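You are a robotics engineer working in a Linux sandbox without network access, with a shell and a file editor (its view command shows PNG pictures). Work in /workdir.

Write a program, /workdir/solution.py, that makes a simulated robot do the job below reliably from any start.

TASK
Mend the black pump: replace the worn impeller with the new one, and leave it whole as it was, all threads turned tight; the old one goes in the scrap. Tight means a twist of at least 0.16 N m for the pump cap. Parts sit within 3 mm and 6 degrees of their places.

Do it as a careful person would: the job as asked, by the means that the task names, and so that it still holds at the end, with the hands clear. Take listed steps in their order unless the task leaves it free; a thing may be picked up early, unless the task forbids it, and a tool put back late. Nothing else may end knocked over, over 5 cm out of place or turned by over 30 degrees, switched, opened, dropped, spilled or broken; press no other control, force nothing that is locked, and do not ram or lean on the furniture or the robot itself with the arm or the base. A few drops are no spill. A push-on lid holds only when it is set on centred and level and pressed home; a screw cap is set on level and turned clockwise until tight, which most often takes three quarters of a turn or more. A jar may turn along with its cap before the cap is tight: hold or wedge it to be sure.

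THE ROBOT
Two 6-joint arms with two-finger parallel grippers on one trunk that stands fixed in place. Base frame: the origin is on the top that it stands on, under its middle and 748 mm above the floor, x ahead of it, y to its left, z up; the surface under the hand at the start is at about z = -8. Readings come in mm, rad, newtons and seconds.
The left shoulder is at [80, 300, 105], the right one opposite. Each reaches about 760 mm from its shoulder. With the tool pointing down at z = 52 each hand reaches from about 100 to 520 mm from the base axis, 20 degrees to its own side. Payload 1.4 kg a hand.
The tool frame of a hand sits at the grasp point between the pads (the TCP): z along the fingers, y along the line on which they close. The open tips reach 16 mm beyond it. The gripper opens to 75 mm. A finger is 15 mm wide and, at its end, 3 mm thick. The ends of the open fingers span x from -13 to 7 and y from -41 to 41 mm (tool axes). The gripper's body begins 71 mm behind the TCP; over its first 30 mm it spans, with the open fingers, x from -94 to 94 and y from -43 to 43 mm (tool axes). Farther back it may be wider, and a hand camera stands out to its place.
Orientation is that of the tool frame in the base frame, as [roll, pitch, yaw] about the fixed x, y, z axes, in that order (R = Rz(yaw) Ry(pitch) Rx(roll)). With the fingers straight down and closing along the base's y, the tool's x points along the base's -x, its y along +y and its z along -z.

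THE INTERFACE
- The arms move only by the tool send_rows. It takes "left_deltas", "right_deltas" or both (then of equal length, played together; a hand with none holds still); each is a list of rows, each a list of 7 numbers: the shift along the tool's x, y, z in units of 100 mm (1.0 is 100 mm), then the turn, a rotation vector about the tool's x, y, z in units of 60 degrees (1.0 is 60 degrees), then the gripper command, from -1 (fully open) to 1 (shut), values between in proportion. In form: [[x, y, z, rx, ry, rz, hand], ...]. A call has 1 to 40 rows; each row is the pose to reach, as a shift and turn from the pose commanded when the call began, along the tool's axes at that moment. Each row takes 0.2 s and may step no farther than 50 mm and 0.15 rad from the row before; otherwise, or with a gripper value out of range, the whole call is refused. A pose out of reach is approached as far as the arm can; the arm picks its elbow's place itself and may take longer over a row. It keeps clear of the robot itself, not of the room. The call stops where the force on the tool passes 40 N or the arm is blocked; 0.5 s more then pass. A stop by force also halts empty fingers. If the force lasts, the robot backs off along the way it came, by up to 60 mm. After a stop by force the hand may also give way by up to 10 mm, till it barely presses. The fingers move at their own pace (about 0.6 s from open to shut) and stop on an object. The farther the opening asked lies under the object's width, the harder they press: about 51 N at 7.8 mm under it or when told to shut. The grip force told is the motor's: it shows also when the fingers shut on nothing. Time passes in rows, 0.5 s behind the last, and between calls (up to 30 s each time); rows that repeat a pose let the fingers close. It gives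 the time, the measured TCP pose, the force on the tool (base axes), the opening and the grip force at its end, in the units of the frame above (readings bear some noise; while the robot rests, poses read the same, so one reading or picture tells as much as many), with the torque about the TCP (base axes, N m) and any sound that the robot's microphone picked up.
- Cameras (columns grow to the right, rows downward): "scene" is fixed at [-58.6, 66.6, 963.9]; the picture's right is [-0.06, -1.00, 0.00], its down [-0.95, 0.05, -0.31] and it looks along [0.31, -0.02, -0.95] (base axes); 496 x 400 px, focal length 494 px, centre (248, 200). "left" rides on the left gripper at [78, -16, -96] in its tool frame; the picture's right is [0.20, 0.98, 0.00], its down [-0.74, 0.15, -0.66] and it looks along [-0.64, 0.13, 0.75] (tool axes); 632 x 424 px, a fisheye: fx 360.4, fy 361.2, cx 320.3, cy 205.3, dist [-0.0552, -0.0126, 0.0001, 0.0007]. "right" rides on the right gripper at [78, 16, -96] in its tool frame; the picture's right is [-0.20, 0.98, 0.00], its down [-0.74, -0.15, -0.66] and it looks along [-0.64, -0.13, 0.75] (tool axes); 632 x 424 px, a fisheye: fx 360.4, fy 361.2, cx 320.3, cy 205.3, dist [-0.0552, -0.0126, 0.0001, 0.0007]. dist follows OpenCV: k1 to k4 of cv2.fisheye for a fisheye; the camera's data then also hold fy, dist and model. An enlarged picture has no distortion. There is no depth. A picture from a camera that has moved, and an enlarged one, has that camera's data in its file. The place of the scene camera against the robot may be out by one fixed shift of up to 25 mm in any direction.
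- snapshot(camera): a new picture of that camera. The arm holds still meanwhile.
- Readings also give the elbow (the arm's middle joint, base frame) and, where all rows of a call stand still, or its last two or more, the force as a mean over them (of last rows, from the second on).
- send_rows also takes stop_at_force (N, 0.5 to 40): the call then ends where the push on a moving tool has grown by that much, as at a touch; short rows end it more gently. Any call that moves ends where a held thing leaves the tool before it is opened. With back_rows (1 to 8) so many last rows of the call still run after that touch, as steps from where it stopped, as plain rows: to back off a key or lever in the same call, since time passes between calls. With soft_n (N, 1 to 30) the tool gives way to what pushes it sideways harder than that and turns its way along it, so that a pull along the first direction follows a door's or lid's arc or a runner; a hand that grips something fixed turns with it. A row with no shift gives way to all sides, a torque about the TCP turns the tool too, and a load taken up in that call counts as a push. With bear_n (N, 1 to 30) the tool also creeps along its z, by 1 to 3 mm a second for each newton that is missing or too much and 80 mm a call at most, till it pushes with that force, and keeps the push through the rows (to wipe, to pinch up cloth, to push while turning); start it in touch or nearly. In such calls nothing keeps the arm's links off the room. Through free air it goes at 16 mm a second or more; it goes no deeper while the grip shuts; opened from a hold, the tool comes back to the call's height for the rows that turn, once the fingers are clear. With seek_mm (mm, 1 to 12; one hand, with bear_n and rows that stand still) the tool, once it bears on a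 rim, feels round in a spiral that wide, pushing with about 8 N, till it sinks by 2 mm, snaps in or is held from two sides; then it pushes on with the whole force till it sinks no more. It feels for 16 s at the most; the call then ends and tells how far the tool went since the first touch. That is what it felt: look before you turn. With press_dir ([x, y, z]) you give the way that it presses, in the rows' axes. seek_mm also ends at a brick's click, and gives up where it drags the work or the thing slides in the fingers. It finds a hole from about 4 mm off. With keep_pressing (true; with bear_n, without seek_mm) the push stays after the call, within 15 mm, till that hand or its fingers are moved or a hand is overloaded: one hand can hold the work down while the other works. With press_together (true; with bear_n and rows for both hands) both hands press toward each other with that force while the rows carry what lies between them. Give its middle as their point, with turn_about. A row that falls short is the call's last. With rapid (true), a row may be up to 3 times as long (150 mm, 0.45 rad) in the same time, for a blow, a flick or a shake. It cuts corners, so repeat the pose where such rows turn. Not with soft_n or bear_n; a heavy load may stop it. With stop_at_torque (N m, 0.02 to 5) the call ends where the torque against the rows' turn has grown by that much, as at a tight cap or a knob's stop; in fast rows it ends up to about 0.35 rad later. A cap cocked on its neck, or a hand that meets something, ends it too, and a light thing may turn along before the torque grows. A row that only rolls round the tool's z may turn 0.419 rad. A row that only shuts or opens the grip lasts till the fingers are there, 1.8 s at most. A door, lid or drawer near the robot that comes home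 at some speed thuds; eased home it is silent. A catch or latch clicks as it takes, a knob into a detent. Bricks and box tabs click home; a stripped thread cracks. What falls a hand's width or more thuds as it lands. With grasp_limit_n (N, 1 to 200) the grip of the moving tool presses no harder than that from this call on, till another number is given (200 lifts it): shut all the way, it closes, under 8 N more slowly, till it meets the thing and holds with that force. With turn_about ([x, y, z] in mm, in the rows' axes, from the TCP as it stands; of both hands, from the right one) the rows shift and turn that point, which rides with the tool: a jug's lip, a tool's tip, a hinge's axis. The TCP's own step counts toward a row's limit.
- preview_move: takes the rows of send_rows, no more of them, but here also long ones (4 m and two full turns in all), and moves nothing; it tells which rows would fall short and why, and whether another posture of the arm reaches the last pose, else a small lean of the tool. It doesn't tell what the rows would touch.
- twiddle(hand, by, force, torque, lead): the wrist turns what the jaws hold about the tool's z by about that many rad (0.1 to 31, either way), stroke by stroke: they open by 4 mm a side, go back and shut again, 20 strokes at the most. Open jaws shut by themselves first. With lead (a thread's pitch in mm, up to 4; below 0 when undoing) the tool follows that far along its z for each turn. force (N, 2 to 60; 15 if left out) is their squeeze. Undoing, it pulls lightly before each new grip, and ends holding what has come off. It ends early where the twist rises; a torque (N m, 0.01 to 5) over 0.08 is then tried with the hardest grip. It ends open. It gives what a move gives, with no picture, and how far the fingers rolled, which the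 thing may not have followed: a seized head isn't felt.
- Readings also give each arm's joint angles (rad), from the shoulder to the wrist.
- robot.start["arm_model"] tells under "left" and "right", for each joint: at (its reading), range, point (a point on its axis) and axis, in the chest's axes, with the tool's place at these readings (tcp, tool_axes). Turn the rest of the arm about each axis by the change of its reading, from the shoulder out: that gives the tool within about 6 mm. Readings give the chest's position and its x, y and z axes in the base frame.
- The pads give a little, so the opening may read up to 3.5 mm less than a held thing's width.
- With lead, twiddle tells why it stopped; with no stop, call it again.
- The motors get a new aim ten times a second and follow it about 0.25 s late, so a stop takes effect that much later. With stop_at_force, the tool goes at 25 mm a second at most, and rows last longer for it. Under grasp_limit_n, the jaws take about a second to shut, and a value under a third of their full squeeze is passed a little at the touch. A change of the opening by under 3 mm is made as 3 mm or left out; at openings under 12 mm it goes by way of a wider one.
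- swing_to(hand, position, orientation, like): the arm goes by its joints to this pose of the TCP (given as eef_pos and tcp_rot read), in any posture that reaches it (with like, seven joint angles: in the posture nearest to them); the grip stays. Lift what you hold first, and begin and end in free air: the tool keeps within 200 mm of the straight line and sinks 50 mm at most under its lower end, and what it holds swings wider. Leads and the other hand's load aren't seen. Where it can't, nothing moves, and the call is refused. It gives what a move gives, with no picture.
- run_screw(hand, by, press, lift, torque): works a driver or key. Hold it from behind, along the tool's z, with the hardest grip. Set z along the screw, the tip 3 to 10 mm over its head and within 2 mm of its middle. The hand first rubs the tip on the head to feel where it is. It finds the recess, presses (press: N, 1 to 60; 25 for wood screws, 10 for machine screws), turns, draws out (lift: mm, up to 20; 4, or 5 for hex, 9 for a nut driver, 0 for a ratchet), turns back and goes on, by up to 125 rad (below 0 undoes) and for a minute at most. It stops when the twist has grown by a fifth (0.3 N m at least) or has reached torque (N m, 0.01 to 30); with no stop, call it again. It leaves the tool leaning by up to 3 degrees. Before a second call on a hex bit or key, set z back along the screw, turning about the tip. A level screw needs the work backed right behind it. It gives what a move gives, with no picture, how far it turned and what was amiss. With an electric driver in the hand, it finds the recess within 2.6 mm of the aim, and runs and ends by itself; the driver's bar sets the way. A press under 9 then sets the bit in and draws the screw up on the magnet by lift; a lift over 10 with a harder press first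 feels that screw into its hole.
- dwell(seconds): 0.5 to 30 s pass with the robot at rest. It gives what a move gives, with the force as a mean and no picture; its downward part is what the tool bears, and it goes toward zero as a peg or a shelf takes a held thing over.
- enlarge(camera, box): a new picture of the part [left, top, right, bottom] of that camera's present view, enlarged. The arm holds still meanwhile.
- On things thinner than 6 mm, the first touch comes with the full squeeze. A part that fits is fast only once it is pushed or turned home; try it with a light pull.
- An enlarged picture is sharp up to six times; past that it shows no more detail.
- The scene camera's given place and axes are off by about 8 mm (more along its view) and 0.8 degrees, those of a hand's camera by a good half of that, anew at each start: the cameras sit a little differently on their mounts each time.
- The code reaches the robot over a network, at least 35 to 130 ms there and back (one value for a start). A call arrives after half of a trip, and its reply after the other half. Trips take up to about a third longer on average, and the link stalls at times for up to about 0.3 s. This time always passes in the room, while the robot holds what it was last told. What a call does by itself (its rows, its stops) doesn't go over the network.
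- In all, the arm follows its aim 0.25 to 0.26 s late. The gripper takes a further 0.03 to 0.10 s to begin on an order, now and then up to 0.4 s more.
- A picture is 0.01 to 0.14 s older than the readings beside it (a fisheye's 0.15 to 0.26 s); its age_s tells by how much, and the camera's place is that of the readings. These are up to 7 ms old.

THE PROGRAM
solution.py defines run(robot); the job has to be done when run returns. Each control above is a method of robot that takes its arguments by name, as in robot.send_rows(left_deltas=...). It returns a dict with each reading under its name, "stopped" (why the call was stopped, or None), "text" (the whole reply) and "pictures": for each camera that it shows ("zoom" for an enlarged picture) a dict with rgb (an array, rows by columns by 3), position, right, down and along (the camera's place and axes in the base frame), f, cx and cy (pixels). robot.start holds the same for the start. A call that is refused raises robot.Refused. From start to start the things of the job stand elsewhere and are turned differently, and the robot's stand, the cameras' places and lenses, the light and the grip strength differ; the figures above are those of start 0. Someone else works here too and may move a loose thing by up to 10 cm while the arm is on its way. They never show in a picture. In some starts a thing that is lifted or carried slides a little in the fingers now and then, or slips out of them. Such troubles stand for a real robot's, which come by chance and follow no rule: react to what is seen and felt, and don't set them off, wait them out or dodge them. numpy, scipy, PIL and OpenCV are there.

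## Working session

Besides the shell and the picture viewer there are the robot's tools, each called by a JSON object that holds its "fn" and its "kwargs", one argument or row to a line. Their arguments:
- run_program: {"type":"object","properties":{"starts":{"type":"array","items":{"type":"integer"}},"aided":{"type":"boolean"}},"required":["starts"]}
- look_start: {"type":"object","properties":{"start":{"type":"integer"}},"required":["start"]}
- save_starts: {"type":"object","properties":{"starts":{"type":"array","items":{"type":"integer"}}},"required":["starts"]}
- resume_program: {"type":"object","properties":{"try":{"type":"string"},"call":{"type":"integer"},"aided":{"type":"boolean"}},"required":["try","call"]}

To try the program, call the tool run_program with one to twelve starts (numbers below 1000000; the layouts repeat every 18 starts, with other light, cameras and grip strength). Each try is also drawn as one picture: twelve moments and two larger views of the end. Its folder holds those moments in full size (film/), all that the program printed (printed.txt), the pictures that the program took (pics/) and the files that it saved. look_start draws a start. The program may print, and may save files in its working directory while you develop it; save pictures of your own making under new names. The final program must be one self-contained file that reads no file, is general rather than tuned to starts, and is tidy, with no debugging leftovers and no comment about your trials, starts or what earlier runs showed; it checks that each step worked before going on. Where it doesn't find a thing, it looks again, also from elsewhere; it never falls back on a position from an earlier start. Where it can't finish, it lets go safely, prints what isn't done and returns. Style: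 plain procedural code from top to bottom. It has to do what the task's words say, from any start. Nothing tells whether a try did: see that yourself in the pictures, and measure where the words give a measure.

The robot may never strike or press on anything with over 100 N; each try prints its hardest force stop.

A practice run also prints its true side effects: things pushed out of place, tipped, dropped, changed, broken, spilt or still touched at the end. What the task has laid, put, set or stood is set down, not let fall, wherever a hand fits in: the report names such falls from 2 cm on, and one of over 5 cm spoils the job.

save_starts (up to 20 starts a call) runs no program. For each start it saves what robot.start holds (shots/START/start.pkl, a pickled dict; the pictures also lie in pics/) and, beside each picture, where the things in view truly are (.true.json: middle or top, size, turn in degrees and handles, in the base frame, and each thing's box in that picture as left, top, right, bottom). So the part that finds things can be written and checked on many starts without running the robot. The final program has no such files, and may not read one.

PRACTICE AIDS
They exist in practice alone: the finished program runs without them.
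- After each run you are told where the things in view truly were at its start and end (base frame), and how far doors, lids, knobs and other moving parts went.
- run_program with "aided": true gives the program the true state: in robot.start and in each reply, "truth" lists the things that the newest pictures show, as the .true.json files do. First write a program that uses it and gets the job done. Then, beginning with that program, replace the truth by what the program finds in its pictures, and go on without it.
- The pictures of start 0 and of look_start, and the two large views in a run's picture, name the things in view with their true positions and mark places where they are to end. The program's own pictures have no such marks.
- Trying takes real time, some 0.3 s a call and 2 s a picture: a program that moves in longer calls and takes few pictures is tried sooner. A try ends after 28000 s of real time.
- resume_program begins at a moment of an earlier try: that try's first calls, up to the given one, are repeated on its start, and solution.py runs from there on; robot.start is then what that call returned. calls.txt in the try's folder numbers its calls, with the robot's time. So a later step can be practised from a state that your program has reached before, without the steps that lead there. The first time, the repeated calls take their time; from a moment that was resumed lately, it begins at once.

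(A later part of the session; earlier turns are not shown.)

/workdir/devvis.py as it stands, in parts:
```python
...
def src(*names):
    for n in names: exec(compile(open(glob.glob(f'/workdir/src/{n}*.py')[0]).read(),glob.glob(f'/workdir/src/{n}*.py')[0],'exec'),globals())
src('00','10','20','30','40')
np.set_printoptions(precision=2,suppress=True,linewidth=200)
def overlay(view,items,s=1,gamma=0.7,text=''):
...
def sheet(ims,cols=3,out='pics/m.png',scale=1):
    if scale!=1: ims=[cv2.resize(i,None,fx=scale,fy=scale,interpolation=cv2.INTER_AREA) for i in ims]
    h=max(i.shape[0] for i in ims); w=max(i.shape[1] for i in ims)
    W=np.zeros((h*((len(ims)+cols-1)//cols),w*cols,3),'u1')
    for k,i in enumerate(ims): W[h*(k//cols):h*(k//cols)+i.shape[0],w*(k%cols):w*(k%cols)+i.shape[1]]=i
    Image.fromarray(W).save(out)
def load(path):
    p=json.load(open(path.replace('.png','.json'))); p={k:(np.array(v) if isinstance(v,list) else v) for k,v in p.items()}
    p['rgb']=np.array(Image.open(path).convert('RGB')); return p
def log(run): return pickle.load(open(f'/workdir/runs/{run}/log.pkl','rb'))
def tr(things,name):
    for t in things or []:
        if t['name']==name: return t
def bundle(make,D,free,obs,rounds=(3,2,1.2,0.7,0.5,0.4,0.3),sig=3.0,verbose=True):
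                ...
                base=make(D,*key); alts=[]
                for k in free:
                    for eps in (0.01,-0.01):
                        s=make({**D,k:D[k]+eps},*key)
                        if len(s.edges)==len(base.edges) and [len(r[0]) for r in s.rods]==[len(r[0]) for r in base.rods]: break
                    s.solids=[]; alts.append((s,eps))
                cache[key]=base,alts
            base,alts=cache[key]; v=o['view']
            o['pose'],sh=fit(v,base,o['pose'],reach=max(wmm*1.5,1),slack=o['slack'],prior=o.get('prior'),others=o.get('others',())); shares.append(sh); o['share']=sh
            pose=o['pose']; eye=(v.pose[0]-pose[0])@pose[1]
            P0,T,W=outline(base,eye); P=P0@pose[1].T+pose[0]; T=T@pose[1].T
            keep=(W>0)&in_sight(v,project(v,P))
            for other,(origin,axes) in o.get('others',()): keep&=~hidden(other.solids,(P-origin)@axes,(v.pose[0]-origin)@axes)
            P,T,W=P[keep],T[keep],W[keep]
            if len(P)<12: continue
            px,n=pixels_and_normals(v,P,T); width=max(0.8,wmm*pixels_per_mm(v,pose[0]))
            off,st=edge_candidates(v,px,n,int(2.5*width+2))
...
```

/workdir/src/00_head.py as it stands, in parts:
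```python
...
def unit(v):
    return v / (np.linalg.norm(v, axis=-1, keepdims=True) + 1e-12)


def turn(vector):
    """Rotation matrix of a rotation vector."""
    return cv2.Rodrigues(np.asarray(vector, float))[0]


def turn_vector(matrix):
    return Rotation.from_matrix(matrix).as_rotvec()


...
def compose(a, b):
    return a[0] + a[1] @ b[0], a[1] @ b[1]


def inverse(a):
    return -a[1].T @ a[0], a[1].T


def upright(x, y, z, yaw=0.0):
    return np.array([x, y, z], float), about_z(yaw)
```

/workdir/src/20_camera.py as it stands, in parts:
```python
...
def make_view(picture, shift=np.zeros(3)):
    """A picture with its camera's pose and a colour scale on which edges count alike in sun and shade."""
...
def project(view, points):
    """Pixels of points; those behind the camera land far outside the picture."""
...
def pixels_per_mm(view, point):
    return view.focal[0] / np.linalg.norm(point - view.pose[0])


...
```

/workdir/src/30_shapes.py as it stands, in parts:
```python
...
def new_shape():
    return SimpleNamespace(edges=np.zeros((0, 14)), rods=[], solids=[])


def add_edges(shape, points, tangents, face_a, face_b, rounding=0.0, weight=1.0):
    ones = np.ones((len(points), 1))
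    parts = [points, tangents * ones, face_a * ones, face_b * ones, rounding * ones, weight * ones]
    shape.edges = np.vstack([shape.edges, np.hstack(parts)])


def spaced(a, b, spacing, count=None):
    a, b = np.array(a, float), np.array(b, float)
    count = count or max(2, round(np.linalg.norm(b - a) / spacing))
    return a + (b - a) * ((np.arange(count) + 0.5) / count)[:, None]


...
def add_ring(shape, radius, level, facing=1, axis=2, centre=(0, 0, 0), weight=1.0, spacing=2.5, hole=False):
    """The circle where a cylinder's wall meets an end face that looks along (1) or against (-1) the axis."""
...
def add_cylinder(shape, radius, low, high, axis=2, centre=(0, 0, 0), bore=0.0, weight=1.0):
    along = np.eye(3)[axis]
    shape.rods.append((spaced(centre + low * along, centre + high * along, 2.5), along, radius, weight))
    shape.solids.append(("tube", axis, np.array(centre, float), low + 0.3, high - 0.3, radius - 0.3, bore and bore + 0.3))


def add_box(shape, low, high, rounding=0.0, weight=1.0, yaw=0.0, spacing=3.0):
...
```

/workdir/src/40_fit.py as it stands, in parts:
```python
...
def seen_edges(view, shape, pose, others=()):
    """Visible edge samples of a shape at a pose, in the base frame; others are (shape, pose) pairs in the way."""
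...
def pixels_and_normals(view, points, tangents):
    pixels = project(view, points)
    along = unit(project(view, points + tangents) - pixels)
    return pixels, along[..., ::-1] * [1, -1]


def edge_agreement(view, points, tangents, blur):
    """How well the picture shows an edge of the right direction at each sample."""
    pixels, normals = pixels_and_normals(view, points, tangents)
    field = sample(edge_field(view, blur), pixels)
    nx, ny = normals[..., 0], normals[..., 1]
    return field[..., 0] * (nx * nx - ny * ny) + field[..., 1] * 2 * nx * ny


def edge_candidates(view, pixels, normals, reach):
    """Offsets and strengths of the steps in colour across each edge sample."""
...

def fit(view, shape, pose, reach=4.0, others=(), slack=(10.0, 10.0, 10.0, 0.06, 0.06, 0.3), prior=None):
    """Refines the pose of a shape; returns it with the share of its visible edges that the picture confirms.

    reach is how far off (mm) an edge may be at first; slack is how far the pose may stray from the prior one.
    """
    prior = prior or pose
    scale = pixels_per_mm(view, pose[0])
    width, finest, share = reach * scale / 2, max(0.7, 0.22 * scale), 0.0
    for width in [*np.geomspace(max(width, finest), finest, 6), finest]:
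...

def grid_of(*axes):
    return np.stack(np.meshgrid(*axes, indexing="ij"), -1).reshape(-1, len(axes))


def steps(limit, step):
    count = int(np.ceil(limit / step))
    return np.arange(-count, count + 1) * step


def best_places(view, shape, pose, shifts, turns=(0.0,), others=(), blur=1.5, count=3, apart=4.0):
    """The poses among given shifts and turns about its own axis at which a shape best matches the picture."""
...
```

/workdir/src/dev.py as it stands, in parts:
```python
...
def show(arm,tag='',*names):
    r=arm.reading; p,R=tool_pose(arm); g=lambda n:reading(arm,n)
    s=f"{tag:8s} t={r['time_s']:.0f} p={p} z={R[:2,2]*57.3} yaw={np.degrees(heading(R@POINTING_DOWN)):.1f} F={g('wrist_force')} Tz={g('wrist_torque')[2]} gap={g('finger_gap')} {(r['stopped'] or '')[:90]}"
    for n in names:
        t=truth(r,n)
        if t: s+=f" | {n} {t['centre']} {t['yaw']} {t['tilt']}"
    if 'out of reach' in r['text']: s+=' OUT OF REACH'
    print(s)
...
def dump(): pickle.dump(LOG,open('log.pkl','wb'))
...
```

```bash
cd /workdir && cat e8.py e7.py mont.py lg.py pr.sh; python -c "
import pickle;print(pickle.load(open('F.pkl','rb')))"; ls runs/012_start0 runs/012_start0/pics | head -60; ls shots/0 shots/0/pics; tail -30 runs/012_start0/calls.txt
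```

```text
def run(robot):
    st=pickle.load(open('/workdir/shots/0/start.pkl','rb')) if False else None
    arm=make_arm(robot,'left'); arm.opening=0
    ZB=[130,0,510,255]
    def go(a,pos,roll,lean=0):
        pose,q=hover(a,np.array(pos,float),roll,lean); swing(a,q); settle(a,pose,1.5,2)
    go(arm,[200,250,100],0); shot(arm,ZB,'held worn'); go(arm,[195,250,45],0); shot(arm,ZB,'held worn')
    p,R=tool_pose(arm); move_straight(arm,(p-[0,0,40],R),step=4,free=False,stop_at_force=6); show(arm,'tray','worn impeller')
    set_opening(arm,40); p,R=tool_pose(arm); move_straight(arm,(p+[0,0,50],R)); shot(arm,ZB,'tray')
    for roll in (0,1,-1): go(arm,[195,250,120],roll); shot(arm,None,'tray')
    for g in (75,40):
        set_opening(arm,g); shot(arm,[170,90,480,298],'fing')
    for xy,tag,z in (([324,221],'strainer',50),([408,302],'cap',70)):
        for roll in (0,1,-1): go(arm,[*xy,z+20],roll); go(arm,[*xy,z],roll); shot(arm,[200,0,460,230],tag)
        go(arm,[*xy,130],0)
    for roll,z,l in ((0,125,0),(0.9,100,0),(1.8,125,0),(0.5,150,.3),(-0.9,105,0),(-1.8,125,0),(-0.4,140,0.5),(0,140,0)):
        go(arm,[287,86,z],roll,l); shot(arm,ZB,'empty')
    go(arm,[250,300,150],0)
    arm=make_arm(robot,'right')
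    go(arm,[300,-250,130],0)
    for g in (75,40):
        set_opening(arm,g); shot(arm,[170,90,480,298],'fing')
    for roll,z in ((0,100),(0,50),(1,60),(-1,50),(-0.5,130)): go(arm,[253,-163,z],roll); shot(arm,[200,0,460,230],'new')
    for roll,z,l in ((0,125,0),(1.2,105,0),(-1.2,105,0)):
        go(arm,[287,86,z],roll,l); shot(arm,ZB,'empty')
    dump()
def run(robot):
    c=np.array(truth(robot.start,'pump cap')['centre']); table=truth(robot.start,'leaflet')['foot_top_z'][0]
    arm=make_arm(robot,'left' if c[1]>0 else 'right')
    p=tool_pose(arm)[0]; d=unit(p[:2]-arm.base)
    swing(arm,hover(arm,np.r_[arm.base+d*230,170],0)[1]); show(arm,'back')
    ZB=[130,0,510,255]
    for roll in (0,0.9,1.8,0.5,-0.9,-1.8,-0.4):
        pose,q=hover(arm,np.r_[c[:2],table+146],roll)
        swing(arm,q); show(arm,'hover'); settle(arm,pose); show(arm,'settled')
        shot(arm,ZB,'cap')
    for g in (75,40,20,12,0):
        set_opening(arm,g); shot(arm,[170,90,480,298],'fing')
    shot(arm,None,'fing')
    pic=robot.start['pictures']['scene']; v=c-[0,0,45]-pic['position']; z=v@pic['along']
    u0=pic['cx']+pic['f']*(v@pic['right'])/z; v0=pic['cy']+pic['f']*(v@pic['down'])/z; s=pic['f']/z*130
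    p=tool_pose(arm)[0]; d=unit(p[:2]-arm.base)
    swing(arm,hover(arm,np.r_[arm.base+d*150,170],0)[1]); shot(arm,None,'back')
    swing(arm,hover(arm,np.r_[arm.base+[150,np.sign(c[1])*80],170],0)[1]); 
    shot(arm,[int(x) for x in (u0-s,v0-s*.8,u0+s,v0+s*.8)],'scene','scene')
    dump()
import sys
from PIL import Image, ImageDraw
def mont(files,out,cols=3,scale=1.0,crop=None):
    ims=[Image.open(f).convert('RGB') for f in files]
    if crop: ims=[i.crop(crop) for i in ims]
    if scale!=1: ims=[i.resize((int(i.width*scale),int(i.height*scale)),Image.LANCZOS) for i in ims]
    w=max(i.width for i in ims);h=max(i.height for i in ims)
    rows=(len(ims)+cols-1)//cols
    W=Image.new('RGB',(w*cols,h*rows))
    d=ImageDraw.Draw(W)
    for k,i in enumerate(ims):
        W.paste(i,(w*(k%cols),h*(k//cols)))
        t=files[k].replace('runs/','').replace('pics/','').replace('.png','')
        d.rectangle([w*(k%cols),h*(k//cols),w*(k%cols)+6*len(t)+4,h*(k//cols)+12],fill=(0,0,0))
        d.text((w*(k%cols)+2,h*(k//cols)),t,fill=(255,255,0))
    W.save(out)
if __name__=='__main__':
    mont(sys.argv[4:],sys.argv[1],int(sys.argv[2]),float(sys.argv[3]))
import pickle,sys,numpy as np
from scipy.spatial.transform import Rotation as Rot
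L=pickle.load(open(f'runs/{sys.argv[1]}/log.pkl','rb')); h=sys.argv[2]; a,b=int(sys.argv[3]),int(sys.argv[4])
for i,(tag,r) in enumerate(L):
    if not a<=i<=b or 'time_s' not in r: continue
    R=Rot.from_euler('xyz',r[h+'_tcp_rot']).as_matrix()
    print(i,r['time_s'],r[h+'_eef_pos'],round(np.degrees(np.arctan2(-R[1,0],-R[0,0]))),r[h+'_wrist_force'],r[h+'_wrist_torque'][2],r[h+'_finger_gap'],r[h+'_grip_force'],[(t['centre'],t['yaw'],t['tilt']) for t in r.get('truth',[]) if t['name'] in sys.argv[5:]])
sed -E 's/\[[0-9.]+, [0-9.]+, [0-9.]+\]$//; s/ \[\]$//' runs/$1/printed.txt | awk '{ if ($0 ~ /^     /) printf "%s", $0; else printf "\n%s", $0 }' | tr -s ' ' | cut -c1-${2:-230}
{'n0': np.float64(5.432196482315683), 'n1': np.float64(-12.59795638089737), 'n2': np.float64(-9.250808549416853), 't0': np.float64(2.611327709009067), 't1': np.float64(7.459657473844983), 't2': np.float64(21.540967230769986), 'zb': np.float64(-11.270618769409783), 'f0': np.float64(-5.267117056660143), 'f1': np.float64(-19.70286450798534), 'f2': np.float64(-44.5710169706227), 'zf': np.float64(-0.371099282346777), 'b0': np.float64(6.059214764052876), 'b1': np.float64(5.999576497345843), 'b2': np.float64(6.1257118373898125)}
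runs/012_start0:
calls.txt
film
film.png
log.pkl
pics
printed.txt
solution.py

runs/012_start0/pics:
192_zoom.json
192_zoom.png
196_zoom.json
196_zoom.png
200_zoom.json
200_zoom.png
205_left.json
205_left.png
209_left.json
209_left.png
212_left.json
212_left.png
215_zoom.json
215_zoom.png
217_zoom.json
217_zoom.png
223_zoom.json
223_zoom.png
229_zoom.json
229_zoom.png
236_zoom.json
236_zoom.png
246_zoom.json
246_zoom.png
254_zoom.json
254_zoom.png
262_zoom.json
262_zoom.png
270_zoom.json
270_zoom.png
274_zoom.json
274_zoom.png
277_zoom.json
277_zoom.png
281_zoom.json
281_zoom.png
283_zoom.json
283_zoom.png
286_zoom.json
286_zoom.png
289_zoom.json
289_zoom.png
294_zoom.json
294_zoom.png
301_zoom.json
301_zoom.png
303_zoom.json
303_zoom.png
306_zoom.json
306_zoom.png
shots/0:
pics
start.pkl

shots/0/pics:
000_left.json
000_left.png
000_left.true.json
000_right.json
000_right.png
000_right.true.json
000_scene.json
000_scene.png
000_scene.true.json
258 330.3 s send_rows
259 330.4 s enlarge
260 331.8 s send_rows
261 331.9 s enlarge
262 333.6 s send_rows
263 334.5 s send_rows
264 334.7 s enlarge
265 336.0 s send_rows
266 336.9 s send_rows
267 337.0 s enlarge
268 339.7 s send_rows
269 340.0 s enlarge
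270 344.3 s send_rows
271 345.4 s send_rows
272 346.3 s send_rows
273 346.4 s enlarge
274 348.3 s send_rows
275 349.2 s send_rows
276 349.3 s enlarge
277 352.6 s send_rows
278 353.6 s send_rows
279 354.6 s send_rows
280 354.8 s enlarge
281 358.1 s send_rows
282 358.3 s enlarge
283 362.6 s send_rows
284 364.8 s send_rows
285 365.7 s send_rows
286 366.5 s send_rows
287 366.7 s enlarge
```

View /workdir/start0/pics/000_scene.png

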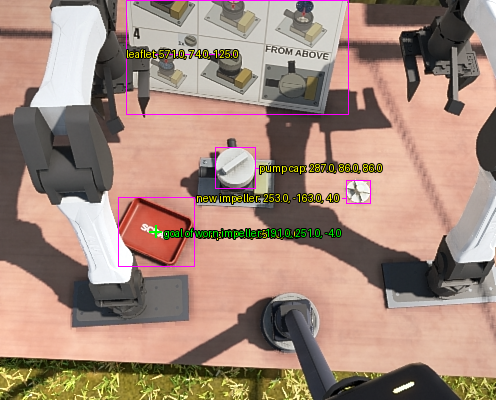

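```bash
cd /workdir && cat > t.py <<'E'
from devvis import *
L=log('012_start0')
ims=[]
for i,e in enumerate(L):
    print(i,e['tag'],e['side'],e['pic']['rgb'].shape,round(e['pic']['f']),e['tool'][0],e['gap'])
    if e['tag'] in('empty','new','strainer'): ims.append(overlay(make_view(e['pic']),[],text=f"{i} {e['tag']}"))
sheet(ims[:12],4,'pics/m.png',0.7); sheet(ims[12:],4,'pics/m2.png',0.7)
print(L[-1]['truth'])
E
python t.py
```

```text
0 held worn left (632, 632, 3) 444 [202.4 252.8 100.5] 14.4
1 held worn left (632, 632, 3) 444 [199.8 253.6  67.6] 14.4
2 tray left (632, 632, 3) 444 [204.  252.2 113.6] 40.5
3 tray left (424, 632, 3) 360 [194.4 250.9 119.2] 40.5
4 tray left (424, 632, 3) 360 [193.3 250.4 119.3] 40.5
5 tray left (424, 632, 3) 360 [194.9 250.4 120.6] 40.5
6 fing left (632, 632, 3) 649 [195.1 250.7 121.7] 75.0
7 fing left (632, 632, 3) 649 [195.1 250.8 121.7] 40.0
8 strainer left (632, 632, 3) 708 [324.2 219.7  50.1] 40.0
9 strainer left (632, 632, 3) 708 [324.2 221.4  50.1] 40.0
10 strainer left (632, 632, 3) 708 [324.5 220.1  49.5] 40.0
11 cap left (632, 632, 3) 708 [409.8 301.8  70. ] 40.0
12 cap left (632, 632, 3) 708 [409.1 302.1  70.4] 40.0
13 cap left (632, 632, 3) 708 [407.5 302.2  69. ] 40.0
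14 empty left (632, 632, 3) 444 [285.9  84.6 123.8] 40.0
15 empty left (632, 632, 3) 444 [287.5  86.8  99.5] 40.0
16 empty left (632, 632, 3) 444 [286.   86.1 124.9] 40.0
17 empty left (632, 632, 3) 444 [287.1  85.9 150.7] 40.0
18 empty left (632, 632, 3) 444 [287.9  85.1 105.7] 40.0
19 empty left (632, 632, 3) 444 [287.3  86.3 123.9] 40.0
20 empty left (632, 632, 3) 444 [286.   85.4 139.6] 40.0
21 empty left (632, 632, 3) 444 [286.1  85.7 140.6] 40.0
22 fing right (632, 632, 3) 649 [ 300.4 -249.3  129.5] 75.0
23 fing right (632, 632, 3) 649 [ 300.4 -249.3  129.5] 40.0
24 new right (632, 632, 3) 708 [ 253.3 -162.4   99.1] 40.0
25 new right (632, 632, 3) 708 [ 253.8 -163.5   49.1] 40.0
26 new right (632, 632, 3) 708 [ 252.8 -162.1   58.9] 40.0
27 new right (632, 632, 3) 708 [ 254.1 -162.9   49.9] 40.0
28 new right (632, 632, 3) 708 [ 253.2 -164.3  130. ] 40.0
29 empty right (632, 632, 3) 444 [286.9  86.  128. ] 40.0
30 empty right (632, 632, 3) 444 [286.2  85.5 103.9] 40.0
31 empty right (632, 632, 3) 444 [286.9  83.8 100.2] 40.0
[{'name': 'new impeller', 'centre': [253.0, -163.0, 4.0], 'size': [48.0, 48.0, 24.0], 'yaw': 133.0, 'tilt': 0, 'foot_top_z': [-8.0, 16.0]}, {'name': 'coin strainer', 'centre': [324.0, 221.0, 2.0], 'size': [61.0, 61.0, 20.0], 'yaw': -61.0, 'tilt': 0, 'foot_top_z': [-8.0, 12.0]}, {'name': 'pump cap', 'centre': [436.0, 380.0, 14.0], 'size': [74.0, 74.0, 43.0], 'yaw': -5.0, 'tilt': 0, 'foot_top_z': [-8.0, 35.0]}, {'name': 'worn impeller', 'centre': [207.0, 254.0, 8.0], 'size': [48.0, 48.0, 24.0], 'yaw': -83.0, 'tilt': 0, 'foot_top_z': [-4.0, 20.0]}, {'name': 'scrap tray', 'top': [191.0, 251.0, -4.0], 'size': [124.0, 94.0], 'yaw': -117.0}, {'name': 'scrap', 'centre': [191.0, 251.0, 5.0], 'size': [130.0, 100.0, 25.0], 'yaw': -117.0, 'tilt': 0, 'foot_top_z':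 [-8.0, 17.0]}, {'name': 'leaflet', 'centre': [571.0, 74.0, 125.0], 'size': [420.0, 193.0, 265.0], 'yaw': -102.0, 'tilt': 0, 'foot_top_z': [-8.0, 258.0]}]
```

View /workdir/pics/m.png

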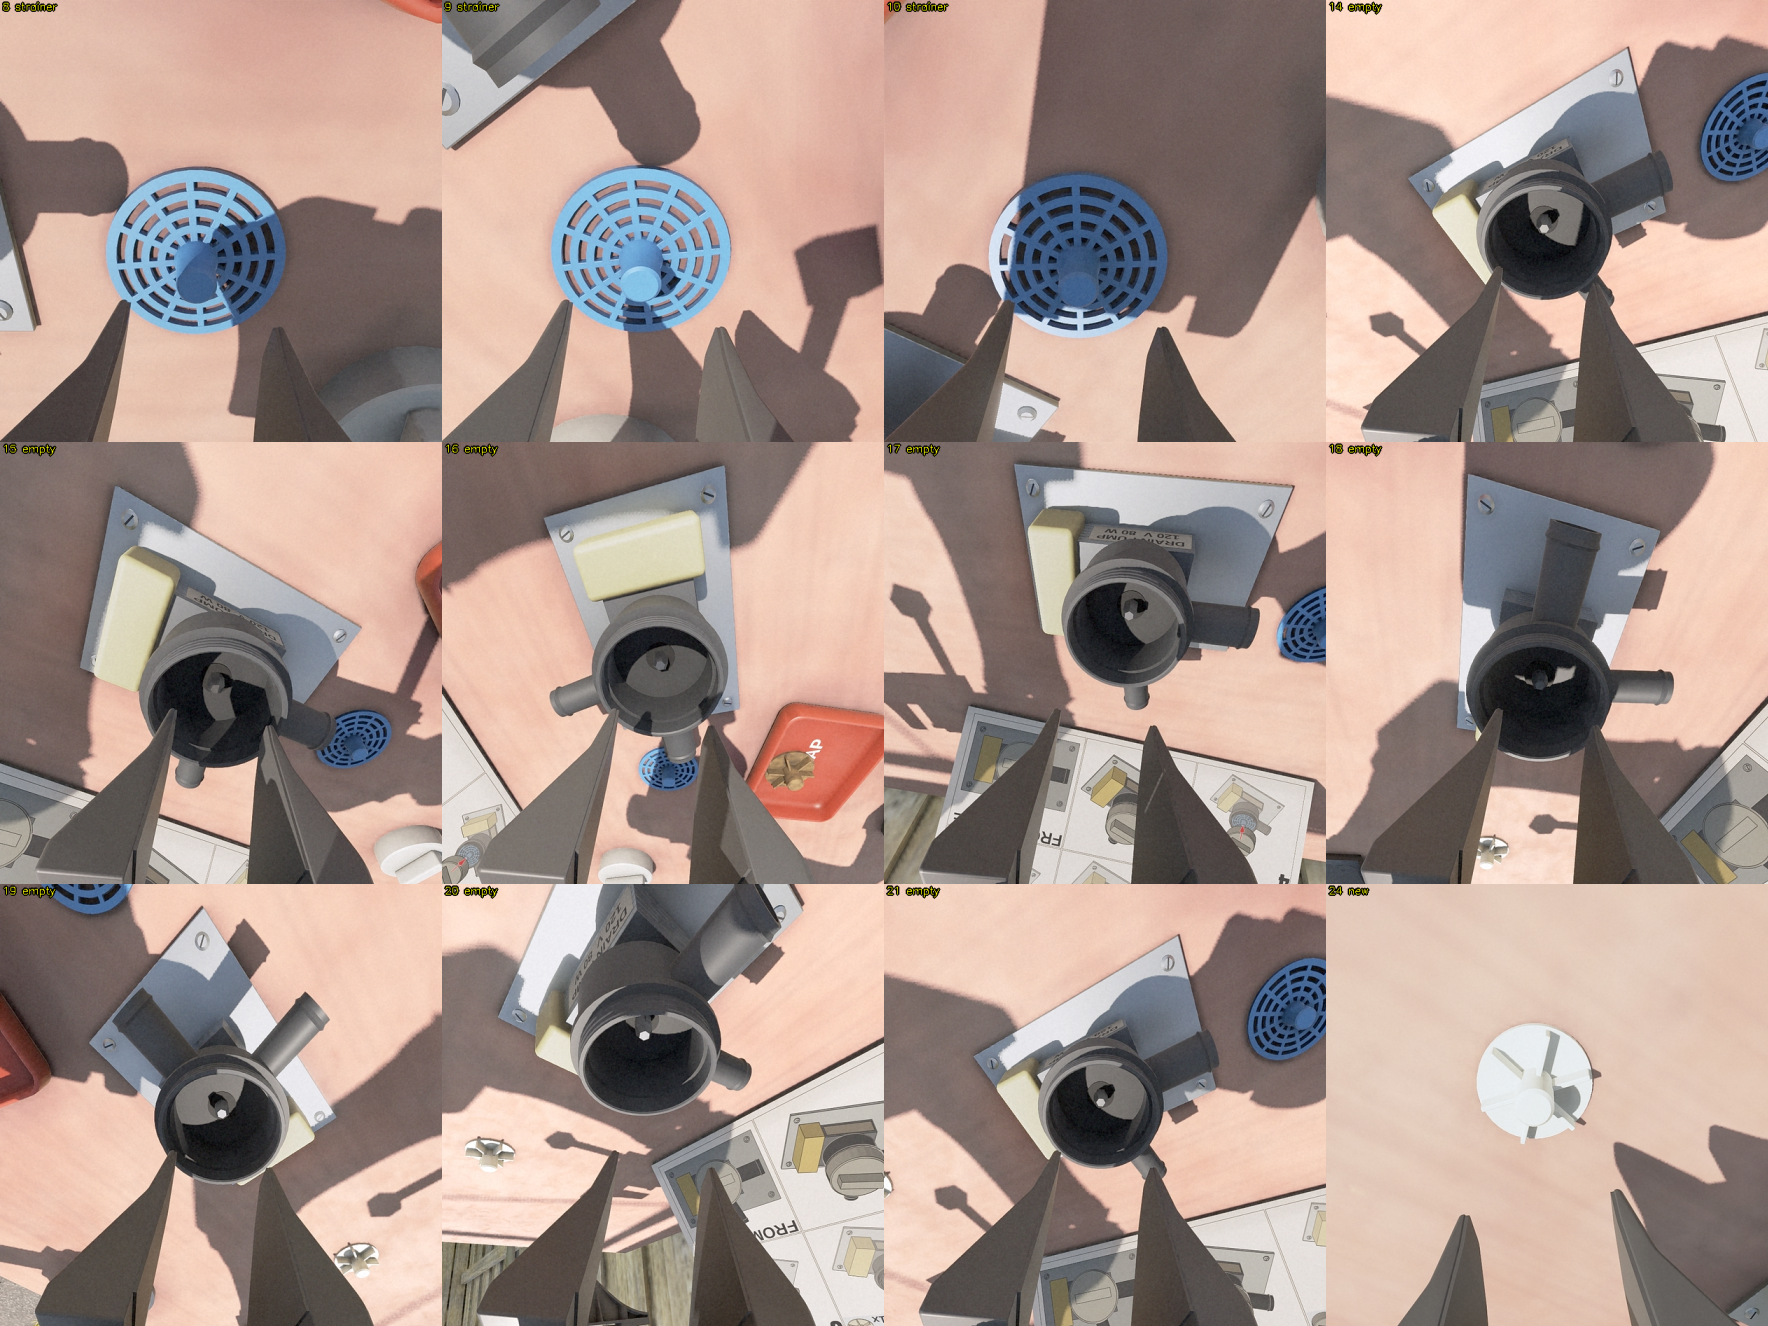

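View /workdir/pics/m2.png

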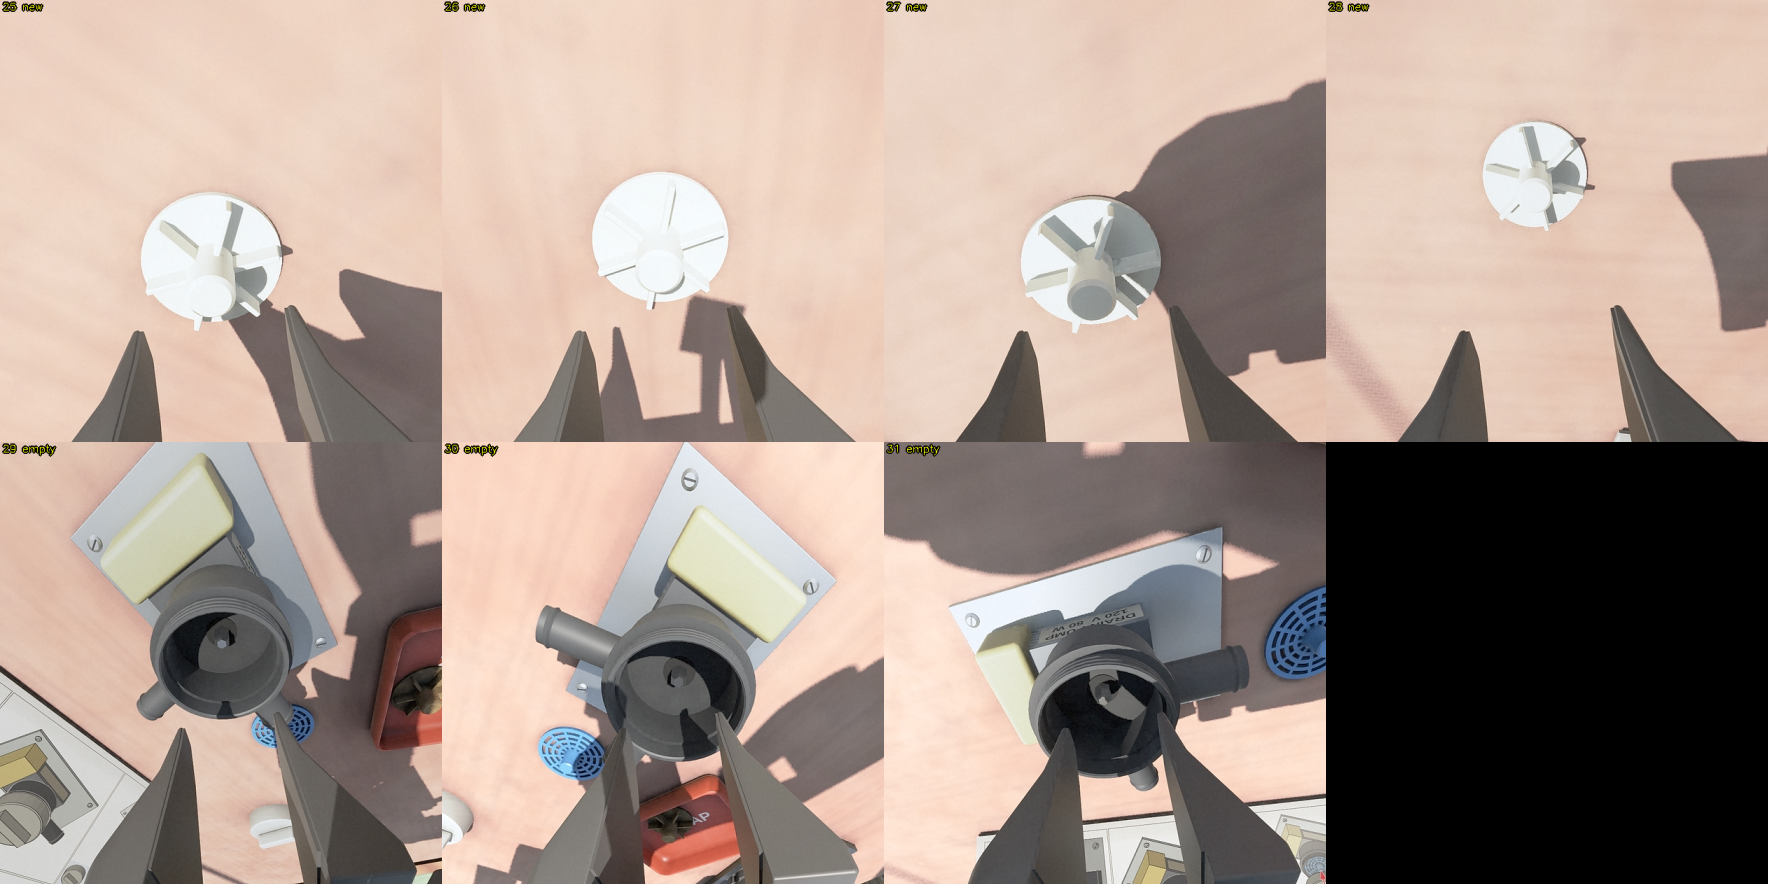

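```bash
cd /workdir && cat > t.py <<'E'
from devvis import *
for s in range(18):
    T={}
    for f in glob.glob(f'shots/{s}/pics/*.true.json'):
        j=json.load(open(f)); j=j if isinstance(j,list) else j.get('things',j)
        for t in j: T[t['name']]=t
    print(s,'|'.join(f"{k[:6]} {v.get('centre',v.get('top'))} {v['size']} {v['yaw']} {v.get('tilt')}".replace('.0','') for k,v in T.items() if k in('new impeller','pump cap','scrap','leaflet')), [k for k in T if k not in('new impeller','pump cap','scrap','leaflet','scrap tray')])
E
python t.py
```

```text
0 new im [253, -163, 4] [48, 48, 24] 133 0|pump c [287, 86, 86] [74, 74, 43] -56 0|scrap [191, 251, 5] [130, 100, 25] -117 0|leafle [571, 74, 125] [420, 193, 265] -102 0 []
1 new im [366, -184, 11] [48, 48, 24] -179 0|pump c [285, 82, 94] [74, 74, 43] 67 0|scrap [316, 327, 12] [130, 100, 25] -80 0|leafle [543, 134, 132] [420, 193, 265] -88 0 []
2 new im [234, -67, 12] [48, 48, 24] 45 0|pump c [298, -185, 95] [74, 74, 43] 134 0|leafle [583, -73, 133] [420, 193, 265] -52 0|scrap [112, -120, 12] [130, 100, 25] -26 0 []
3 new im [511, -306, 3] [48, 48, 24] 14 0|pump c [402, -195, 84] [74, 74, 43] -40 0|scrap [232, -121, 3] [130, 100, 25] -22 0|leafle [476, -28, 124] [420, 193, 265] -44 0 []
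4 new im [236, -372, 3] [48, 48, 24] -105 0|pump c [343, -224, 85] [74, 74, 43] 94 0|scrap [266, 51, 3] [130, 100, 25] -69 0|leafle [613, -97, 123] [420, 193, 265] -53 0 []
5 new im [494, -201, 5] [48, 48, 24] -81 0|pump c [351, -176, 86] [74, 74, 43] -46 0|leafle [579, -8, 125] [420, 193, 265] -50 0|scrap [125, -84, 5] [130, 100, 25] -29 0 []
6 new im [349, -457, 11] [48, 48, 24] 100 0|pump c [246, -289, 93] [74, 74, 43] -88 0|leafle [525, -250, 132] [420, 193, 265] -91 0|scrap [121, -136, 12] [130, 100, 25] -94 0 ['enamel mug']
7 new im [447, -431, 3] [48, 48, 24] -68 0|pump c [311, -203, 84] [74, 74, 43] -46 0|leafle [554, -131, 123] [420, 193, 265] -54 0|scrap [196, -61, 3] [130, 100, 25] -65 0 []
8 new im [242, -56, 8] [48, 48, 24] 75 0|pump c [281, 121, 89] [74, 74, 43] -130 0|scrap [441, 334, 8] [130, 100, 25] -156 0|leafle [529, -59, 128] [420, 193, 265] -120 0 []
9 new im [188, -35, 6] [48, 48, 24] 128 0|pump c [338, 151, 88] [74, 74, 43] -60 0|scrap [447, 389, 7] [130, 100, 25] -108 0|leafle [510, 4, 127] [420, 193, 265] -129 0 []
10 new im [226, -76, 11] [48, 48, 24] 131 0|pump c [282, 118, 93] [74, 74, 43] 8 0|scrap [439, 244, 11] [130, 100, 25] -161 0|leafle [513, -60, 131] [420, 193, 265] -148 0 []
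11 new im [340, -76, 4] [48, 48, 24] 152 0|pump c [313, 73, 87] [74, 74, 43] 123 0|scrap [205, 211, 5] [130, 100, 25] -101 0|leafle [590, -62, 125] [420, 193, 265] -114 0 []
12 new im [593, -420, 10] [48, 48, 24] 141 0|pump c [374, -180, 92] [74, 74, 43] 52 0|leafle [579, -33, 130] [420, 193, 265] -32 0|scrap [108, -85, 10] [130, 100, 25] -50 0 []
13 new im [225, -121, 3] [48, 48, 24] 110 0|pump c [298, 73, 86] [74, 74, 43] 128 0|leafle [516, 184, 124] [420, 193, 265] -105 0|scrap [263, 357, 4] [130, 100, 25] -77 0 []
14 new im [388, -382, 4] [48, 48, 24] 137 0|pump c [292, -264, 86] [74, 74, 43] -51 0|leafle [488, -126, 125] [420, 193, 265] -64 0|scrap [154, -161, 5] [130, 100, 25] -49 0 []
15 new im [508, -269, 3] [48, 48, 24] 7 0|pump c [381, -206, 85] [74, 74, 43] 96 0|leafle [619, -28, 123] [420, 193, 265] -52 0|scrap [106, -101, 3] [130, 100, 25] -72 0 []
16 new im [417, -55, 11] [48, 48, 24] -175 0|pump c [318, -154, 93] [74, 74, 43] -83 0|scrap [369, 121, 12] [130, 100, 25] -95 0|leafle [601, -63, 132] [420, 193, 265] -82 0 []
17 new im [405, -123, 2] [48, 48, 24] -130 0|pump c [353, -236, 85] [74, 74, 43] 93 0|leafle [559, -36, 123] [420, 193, 265] -39 0|scrap [147, -111, 3] [130, 100, 25] -21 0 []
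```

```bash
cd /workdir && python - <<'E'
s=open('src/40_fit.py').read()
old=s[s.index('def fit(view'):s.index('def grid_of')]
new='''def edge_measurements(view, shape, pose, width, others):
    """Edge candidates across each visible edge sample, and how the samples move with the pose."""
    points, tangents, weights = seen_edges(view, shape, pose, others)
    if len(points) < 12:
        return None
    pixels, normals = pixels_and_normals(view, points, tangents)
    offsets, strengths = edge_candidates(view, pixels, normals, int(2.5 * width + 2))
    slope = np.stack([((project(view, points + 0.1 * e) - pixels) * normals).sum(1) * 10 for e in np.eye(3)], 1)
    return offsets, strengths, weights, np.hstack([slope, np.cross(points - pose[0], slope)])


def fit(sights, pose, reach=4.0, others=(), slack=(10.0, 10.0, 10.0, 0.06, 0.06, 0.3), prior=None):
    """Refines the pose of a thing; returns it with the share of its visible edges that the pictures confirm.

    sights are (view, shape) pairs; reach is how far off (mm) an edge may be at first;
    slack is how far the pose may stray from the prior one.
    """
    prior = prior or pose
    scale = pixels_per_mm(sights[0][0], pose[0])
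    finest, share, stiffness = max(0.7, 0.22 * scale), 0.0, 1 / np.array(slack) ** 2
    for width in [*np.geomspace(max(reach * scale / 2, finest), finest, 6), finest]:
        measured = [edge_measurements(view, shape, pose, width, others) for view, shape in sights]
        if None in measured:
            return pose, 0.0
        offsets, strengths, weights, jacobian = (np.concatenate(part) for part in zip(*measured))
        astray = np.r_[pose[0] - prior[0], turn_vector(pose[1] @ prior[1].T)]
        step = np.zeros(6)
        for _ in range(5):
            likely = strengths * np.exp(-0.5 * ((offsets - (jacobian @ step)[:, None]) / width) ** 2)
            total = likely.sum(1)
            target = (likely * offsets).sum(1) / (total + 1e-9)
            trust = weights * total / (total + 0.15) / (3 * width) ** 2
            step = np.linalg.solve(jacobian.T @ (jacobian * trust[:, None]) + np.diag(stiffness),
                                   jacobian.T @ (trust * target) - stiffness * astray)
        pose = pose[0] + step[:3], turn(step[3:]) @ pose[1]
        near = strengths * np.exp(-0.5 * ((offsets - (jacobian @ step)[:, None]) / (1.5 * finest)) ** 2)
        share = (weights * near.max(1)).sum() / weights.sum()
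    return pose, share


'''
s=s.replace(old,new); open('src/40_fit.py','w').write(s)
d=open('devvis.py').read().replace("fit(v,base,o['pose']","fit([(v,base)],o['pose']").replace("src('00','10','20','30','40')","src('00','10','20','30','40','45')"); open('devvis.py','w').write(d)
E
cat > src/45_fingers.py <<'E'
# ---------------------------------------------------------------- the hand in its own camera

FINGER_BOX = [170, 90, 480, 298]
# Along a finger, in the tool frame: z, x of the side nearest the camera, x of the far side, thickness.
FINGER_STATIONS = [(16.0, 5.7, -5.3, 2.6), (-0.4, 6.0, -19.7, 5.5), (-11.3, 6.0, -25.8, 7.5),
                   (-45.0, 6.1, -44.6, 21.5), (-75.0, 8.0, -50.0, 34.0)]


def finger_corners(gap, sign):
    return np.array([[(near, sign * gap / 2, z), (near, sign * (gap / 2 + thick), z),
                      (far, sign * (gap / 2 + thick), z), (far, sign * gap / 2, z)]
                     for z, near, far, thick in FINGER_STATIONS])


def finger_shape(gap):
    """The outline of the open fingers as the hand's camera sees it."""
    shape, toward = new_shape(), np.array([1.0, 0, 0])
    for sign in (1, -1):
        corners = finger_corners(gap, sign)
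        lines = [(corners[0, 0], corners[0, 1]), (corners[0, 0], corners[0, 3])]
        lines += [(a[k], b[k]) for a, b in zip(corners[:3], corners[1:4]) for k in (1, 3)]
        for a, b in lines:
            add_edges(shape, spaced(a, b, 0, 3 + int(np.linalg.norm(b - a) / 2.5)), unit(b - a), toward, toward)
    return shape


def block_fingers(view, tool, gap):
    """Marks the pixels that the fingers cover."""
    for sign in (1, -1):
        corners = finger_corners(gap, sign) @ tool[1].T + tool[0]
        for a, b in zip(corners[:-1], corners[1:]):
            hull = cv2.convexHull(np.round(project(view, np.vstack([a, (a + b) / 2, b]))).astype(np.int32))
            cv2.fillConvexPoly(view.blocked, hull, 255)
            cv2.polylines(view.blocked, [hull], True, 255, 1 + 2 * round(view.focal[0] / 170))


def locate_fingers(sights, tool):
    """Where the fingers are according to the uncorrected camera, and how well they show."""
    shifts = grid_of(*[steps(14, 1.4)] * 3) @ tool[1].T
    scores = 0
    for view, shape in sights:
        points, tangents, _ = seen_edges(view, shape, tool)
        scores = scores + edge_agreement(view, points[::2] + shifts[:, None], tangents[::2], 4).mean(1)
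    slack = (3, 3, 3, 0.005, 0.005, 0.005)
    return max((fit(sights, (tool[0] + shifts[k], tool[1]), 1.6, slack=slack) for k in np.argsort(-scores)[:9:3]),
               key=lambda found: found[1])


E
cat >> devvis.py <<'E'
def calib(L):
    """per side correction (tool frame): camera_true = tool * corr * tool^-1 * camera_given"""
    C={}
    for side in ('left','right'):
        F=[e for e in L if e['tag']=='fing' and e['side']==side and e['gap']>35 and e['pic']['rgb'].shape[0]==632][:2]
        if not F: continue
        tool=F[0]['tool']; S=[(make_view(e['pic']),finger_shape(e['gap'])) for e in F]
        p,sh=locate_fingers(S,tool); C[side]=compose(inverse(p),tool); C[side+'_share']=sh; C[side+'_S']=(S,p)
    return C
def handview(e,C):
    v=make_view(e['pic']); v.pose=compose(compose(e['tool'],C[e['side']]),compose(inverse(e['tool']),v.pose)); block_fingers(v,e['tool'],e['gap']); return v
E
cat > t.py <<'E'
from devvis import *
ims=[]
for r in ['012_start0']+[f'011_start{s}' for s in (0,2,3,6,8,13)]:
    L=log(r); t=time.time(); C=calib(L)
    for s in ('left','right'):
        if s in C:
            print(r,s,C[s][0],np.degrees(turn_vector(C[s][1])),C[s+'_share'],time.time()-t)
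            S,p=C[s+'_S']; ims.append(overlay(S[1][0],[(S[1][1],p)]))
sheet(ims,4,scale=0.7)
E
python t.py
```

```text
012_start0 left [ 2.4  -0.16 -2.46] [-0.18 -0.06 -0.17] 0.8011113138868845 0.7987449169158936
012_start0 right [ 4.39 -2.67 -2.95] [ 0.03  0.   -0.13] 0.8430627010117877 0.8042771816253662
011_start0 left [ 2.48 -0.2  -2.39] [-0.07  0.   -0.17] 0.7761093910798913 0.37268495559692383
011_start2 right [-1.74 -2.78 -1.09] [-0.06 -0.07  0.06] 0.814624024180338 0.3620622158050537
011_start3 right [-1.23 -2.34  4.47] [ 0.02 -0.03  0.28] 0.8099602853027158 0.3647880554199219
011_start6 right [ 6.4   0.17 -5.89] [-0.1   0.04  0.25] 0.7429869422077382 0.4150674343109131
011_start8 left [ 2.86 -4.58 -0.89] [ 0.18 -0.04 -0.03] 0.7889552104844285 0.3883826732635498
011_start13 left [-7.58 -5.99  0.78] [ 0.21  0.07 -0.05] 0.7452576788673677 0.44068479537963867
```

View /workdir/pics/m.png

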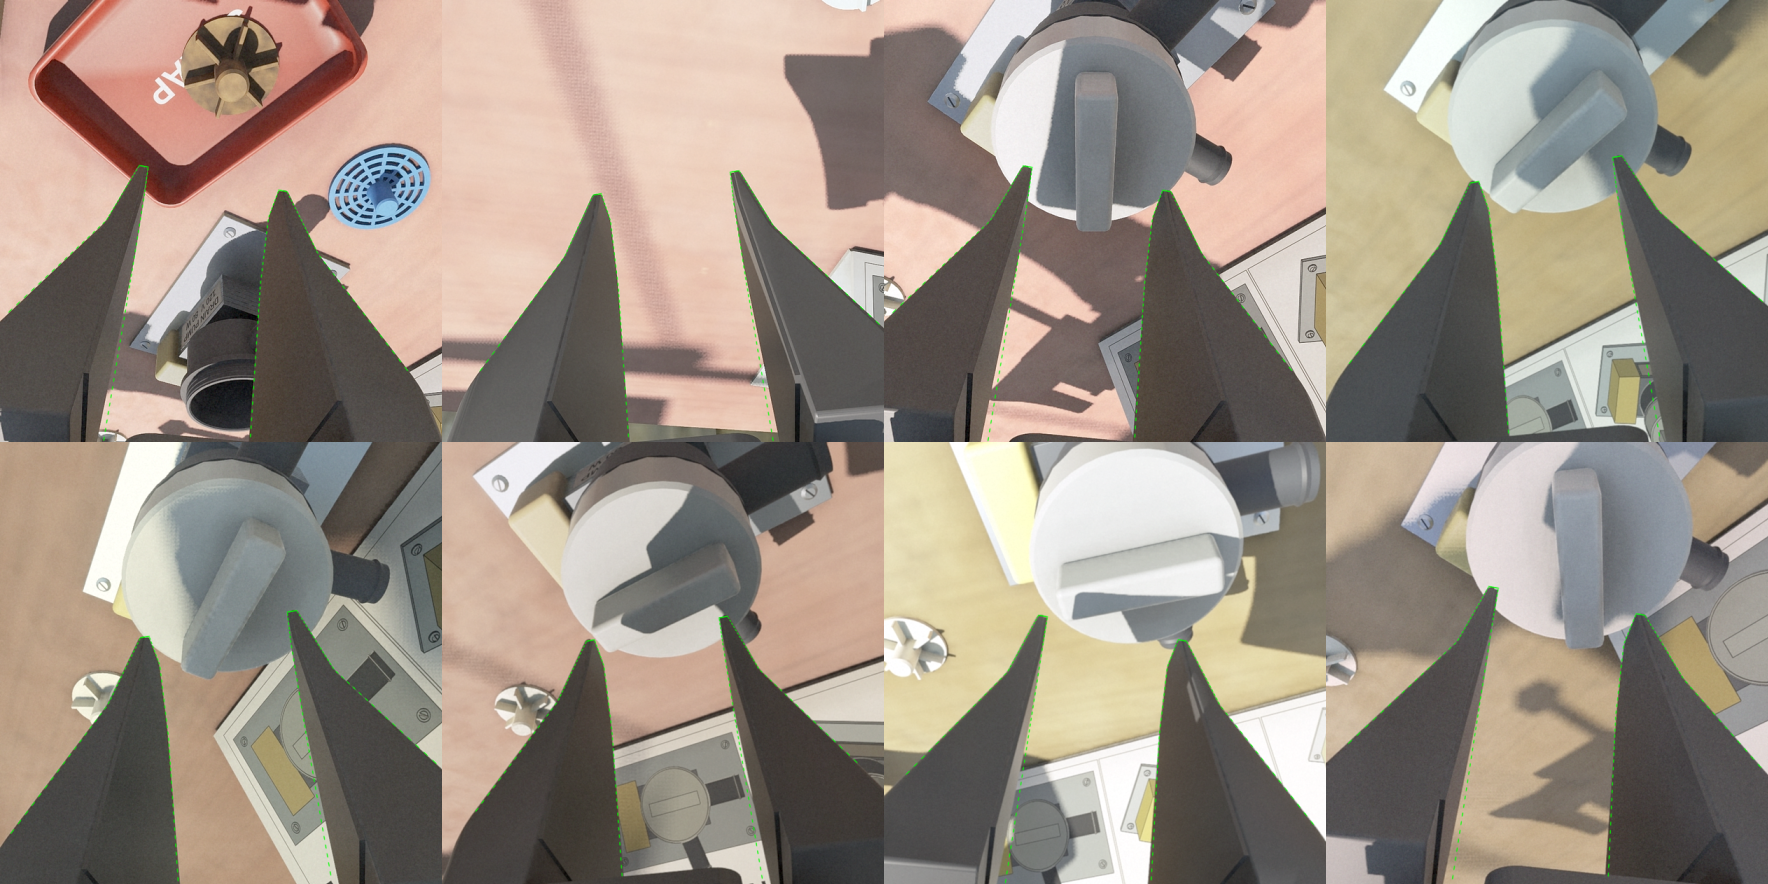

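```bash
cd /workdir && cat > mdl2.py <<'E'
from devvis import *
P0=dict(px=78.,py=52.,pz=4.,mx=34.,my=27.,mz=28.,yx0=37.,yx1=65.,yy=35.,yz=34.,yr=3.,hr=32.,fr=36.,f0=66.,f1=72.,nr=33.,nz=83.,br=31.,
        p1r=12.,p1z=56.,p1l=68.,p2r=9.,p2z=56.,p2l=72.,p2y=-9.,sx=69.,sy=43.,sr=4.,sz=5.,cr=37.,c0=73.,ch=96.,lr=28.,lz=71.)
def pump(D,capped):
    d=SimpleNamespace(**D); s=new_shape()
    add_box(s,(-d.px,-d.py,0),(d.px,d.py,d.pz),spacing=3.9)
    add_box(s,(-d.mx,-d.my,d.pz),(d.mx,d.my,d.mz),weight=0.6,spacing=3.3)
    add_box(s,(d.yx0,-d.yy,d.pz),(d.yx1,d.yy,d.yz),rounding=d.yr,spacing=3.1)
    add_cylinder(s,d.hr,d.mz,d.f0,bore=28); add_ring(s,d.hr,d.mz,-1,weight=.5)
    add_cylinder(s,d.fr,d.f0,d.f1,bore=28); add_ring(s,d.fr,d.f0,-1); add_ring(s,d.fr,d.f1)
    add_cylinder(s,d.p1r,-d.p1l,-32,axis=0,centre=(0,0,d.p1z))
    add_cylinder(s,d.p2r,32,d.p2l,axis=1,centre=(d.p2y,0,d.p2z))
    add_ring(s,d.p1r,-d.p1l,-1,axis=0,centre=(0,0,d.p1z)); add_ring(s,d.p2r,d.p2l,1,axis=1,centre=(d.p2y,0,d.p2z))
    for i in (1,-1):
        for j in (1,-1): add_ring(s,d.sr,d.sz,centre=(i*d.sx,j*d.sy,0),weight=.5)
    if capped:
        add_cylinder(s,d.cr,d.c0,d.ch); add_ring(s,d.cr,d.c0,-1); add_ring(s,d.cr,d.ch)
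    else:
        add_cylinder(s,d.nr,d.f1,d.nz,bore=d.br); add_ring(s,d.nr,d.nz); add_ring(s,d.br,d.nz,hole=True); add_ring(s,d.lr,d.lz,hole=True,weight=.5)
    return s
PYAW={0:-96,2:-44,3:-40,6:-87,8:-129,13:-95}
def pump_obs():
    obs=[]
    for r in ['012_start0']+[f'011_start{s}' for s in (0,2,3,6,8,13)]:
        L=log(r); C=calib(L); st=int(r.split('start')[1])
        T=json.load(open(f'shots/{st}/pics/000_scene.true.json'))
        c=tr(T,'pump cap')['centre']; z=tr(T,'leaflet')['foot_top_z'][0]
        for e in L:
            if e['tag']==('empty' if r[:3]=='012' else 'cap'):
                obs.append(dict(view=handview(e,C),true=upright(c[0],c[1],z,np.radians(PYAW[st])),args=(e['tag']=='cap',),slack=(30,30,30,.1,.1,.2),run=r,e=e))
    return obs
E
cat > t.py <<'E'
from mdl2 import *
obs=pump_obs()
for o in obs:
    s=pump(P0,*o['args']); v=o['view']
    t=time.time()
    cand=best_places(v,s,o['true'],grid_of(steps(24,3),steps(24,3),steps(9,4.5)),steps(.1,.05),blur=2,count=4)
    o['pose'],sh=max((fit([(v,s)],p,4) for p,_ in cand),key=lambda x:x[1])
    print(o['run'],o['e']['side'],o['pose'][0]-o['true'][0],np.degrees(turn_vector(o['pose'][1]@o['true'][1].T)),round(sh,2),round(time.time()-t,2))
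pickle.dump([o['pose'] for o in obs],open('pp.pkl','wb'))
E
python t.py
```

```text
Traceback (most recent call last):
  File "/workdir/t.py", line 2, in <module>
    obs=pump_obs()
  File "/workdir/mdl2.py", line 27, in pump_obs
    c=tr(T,'pump cap')['centre']; z=tr(T,'leaflet')['foot_top_z'][0]
      ~~^^^^^^^^^^^^^^
  File "/workdir/devvis.py", line 29, in tr
    if t['name']==name: return t
       ~^^^^^^^^
TypeError: string indices must be integers, not 'str'
```

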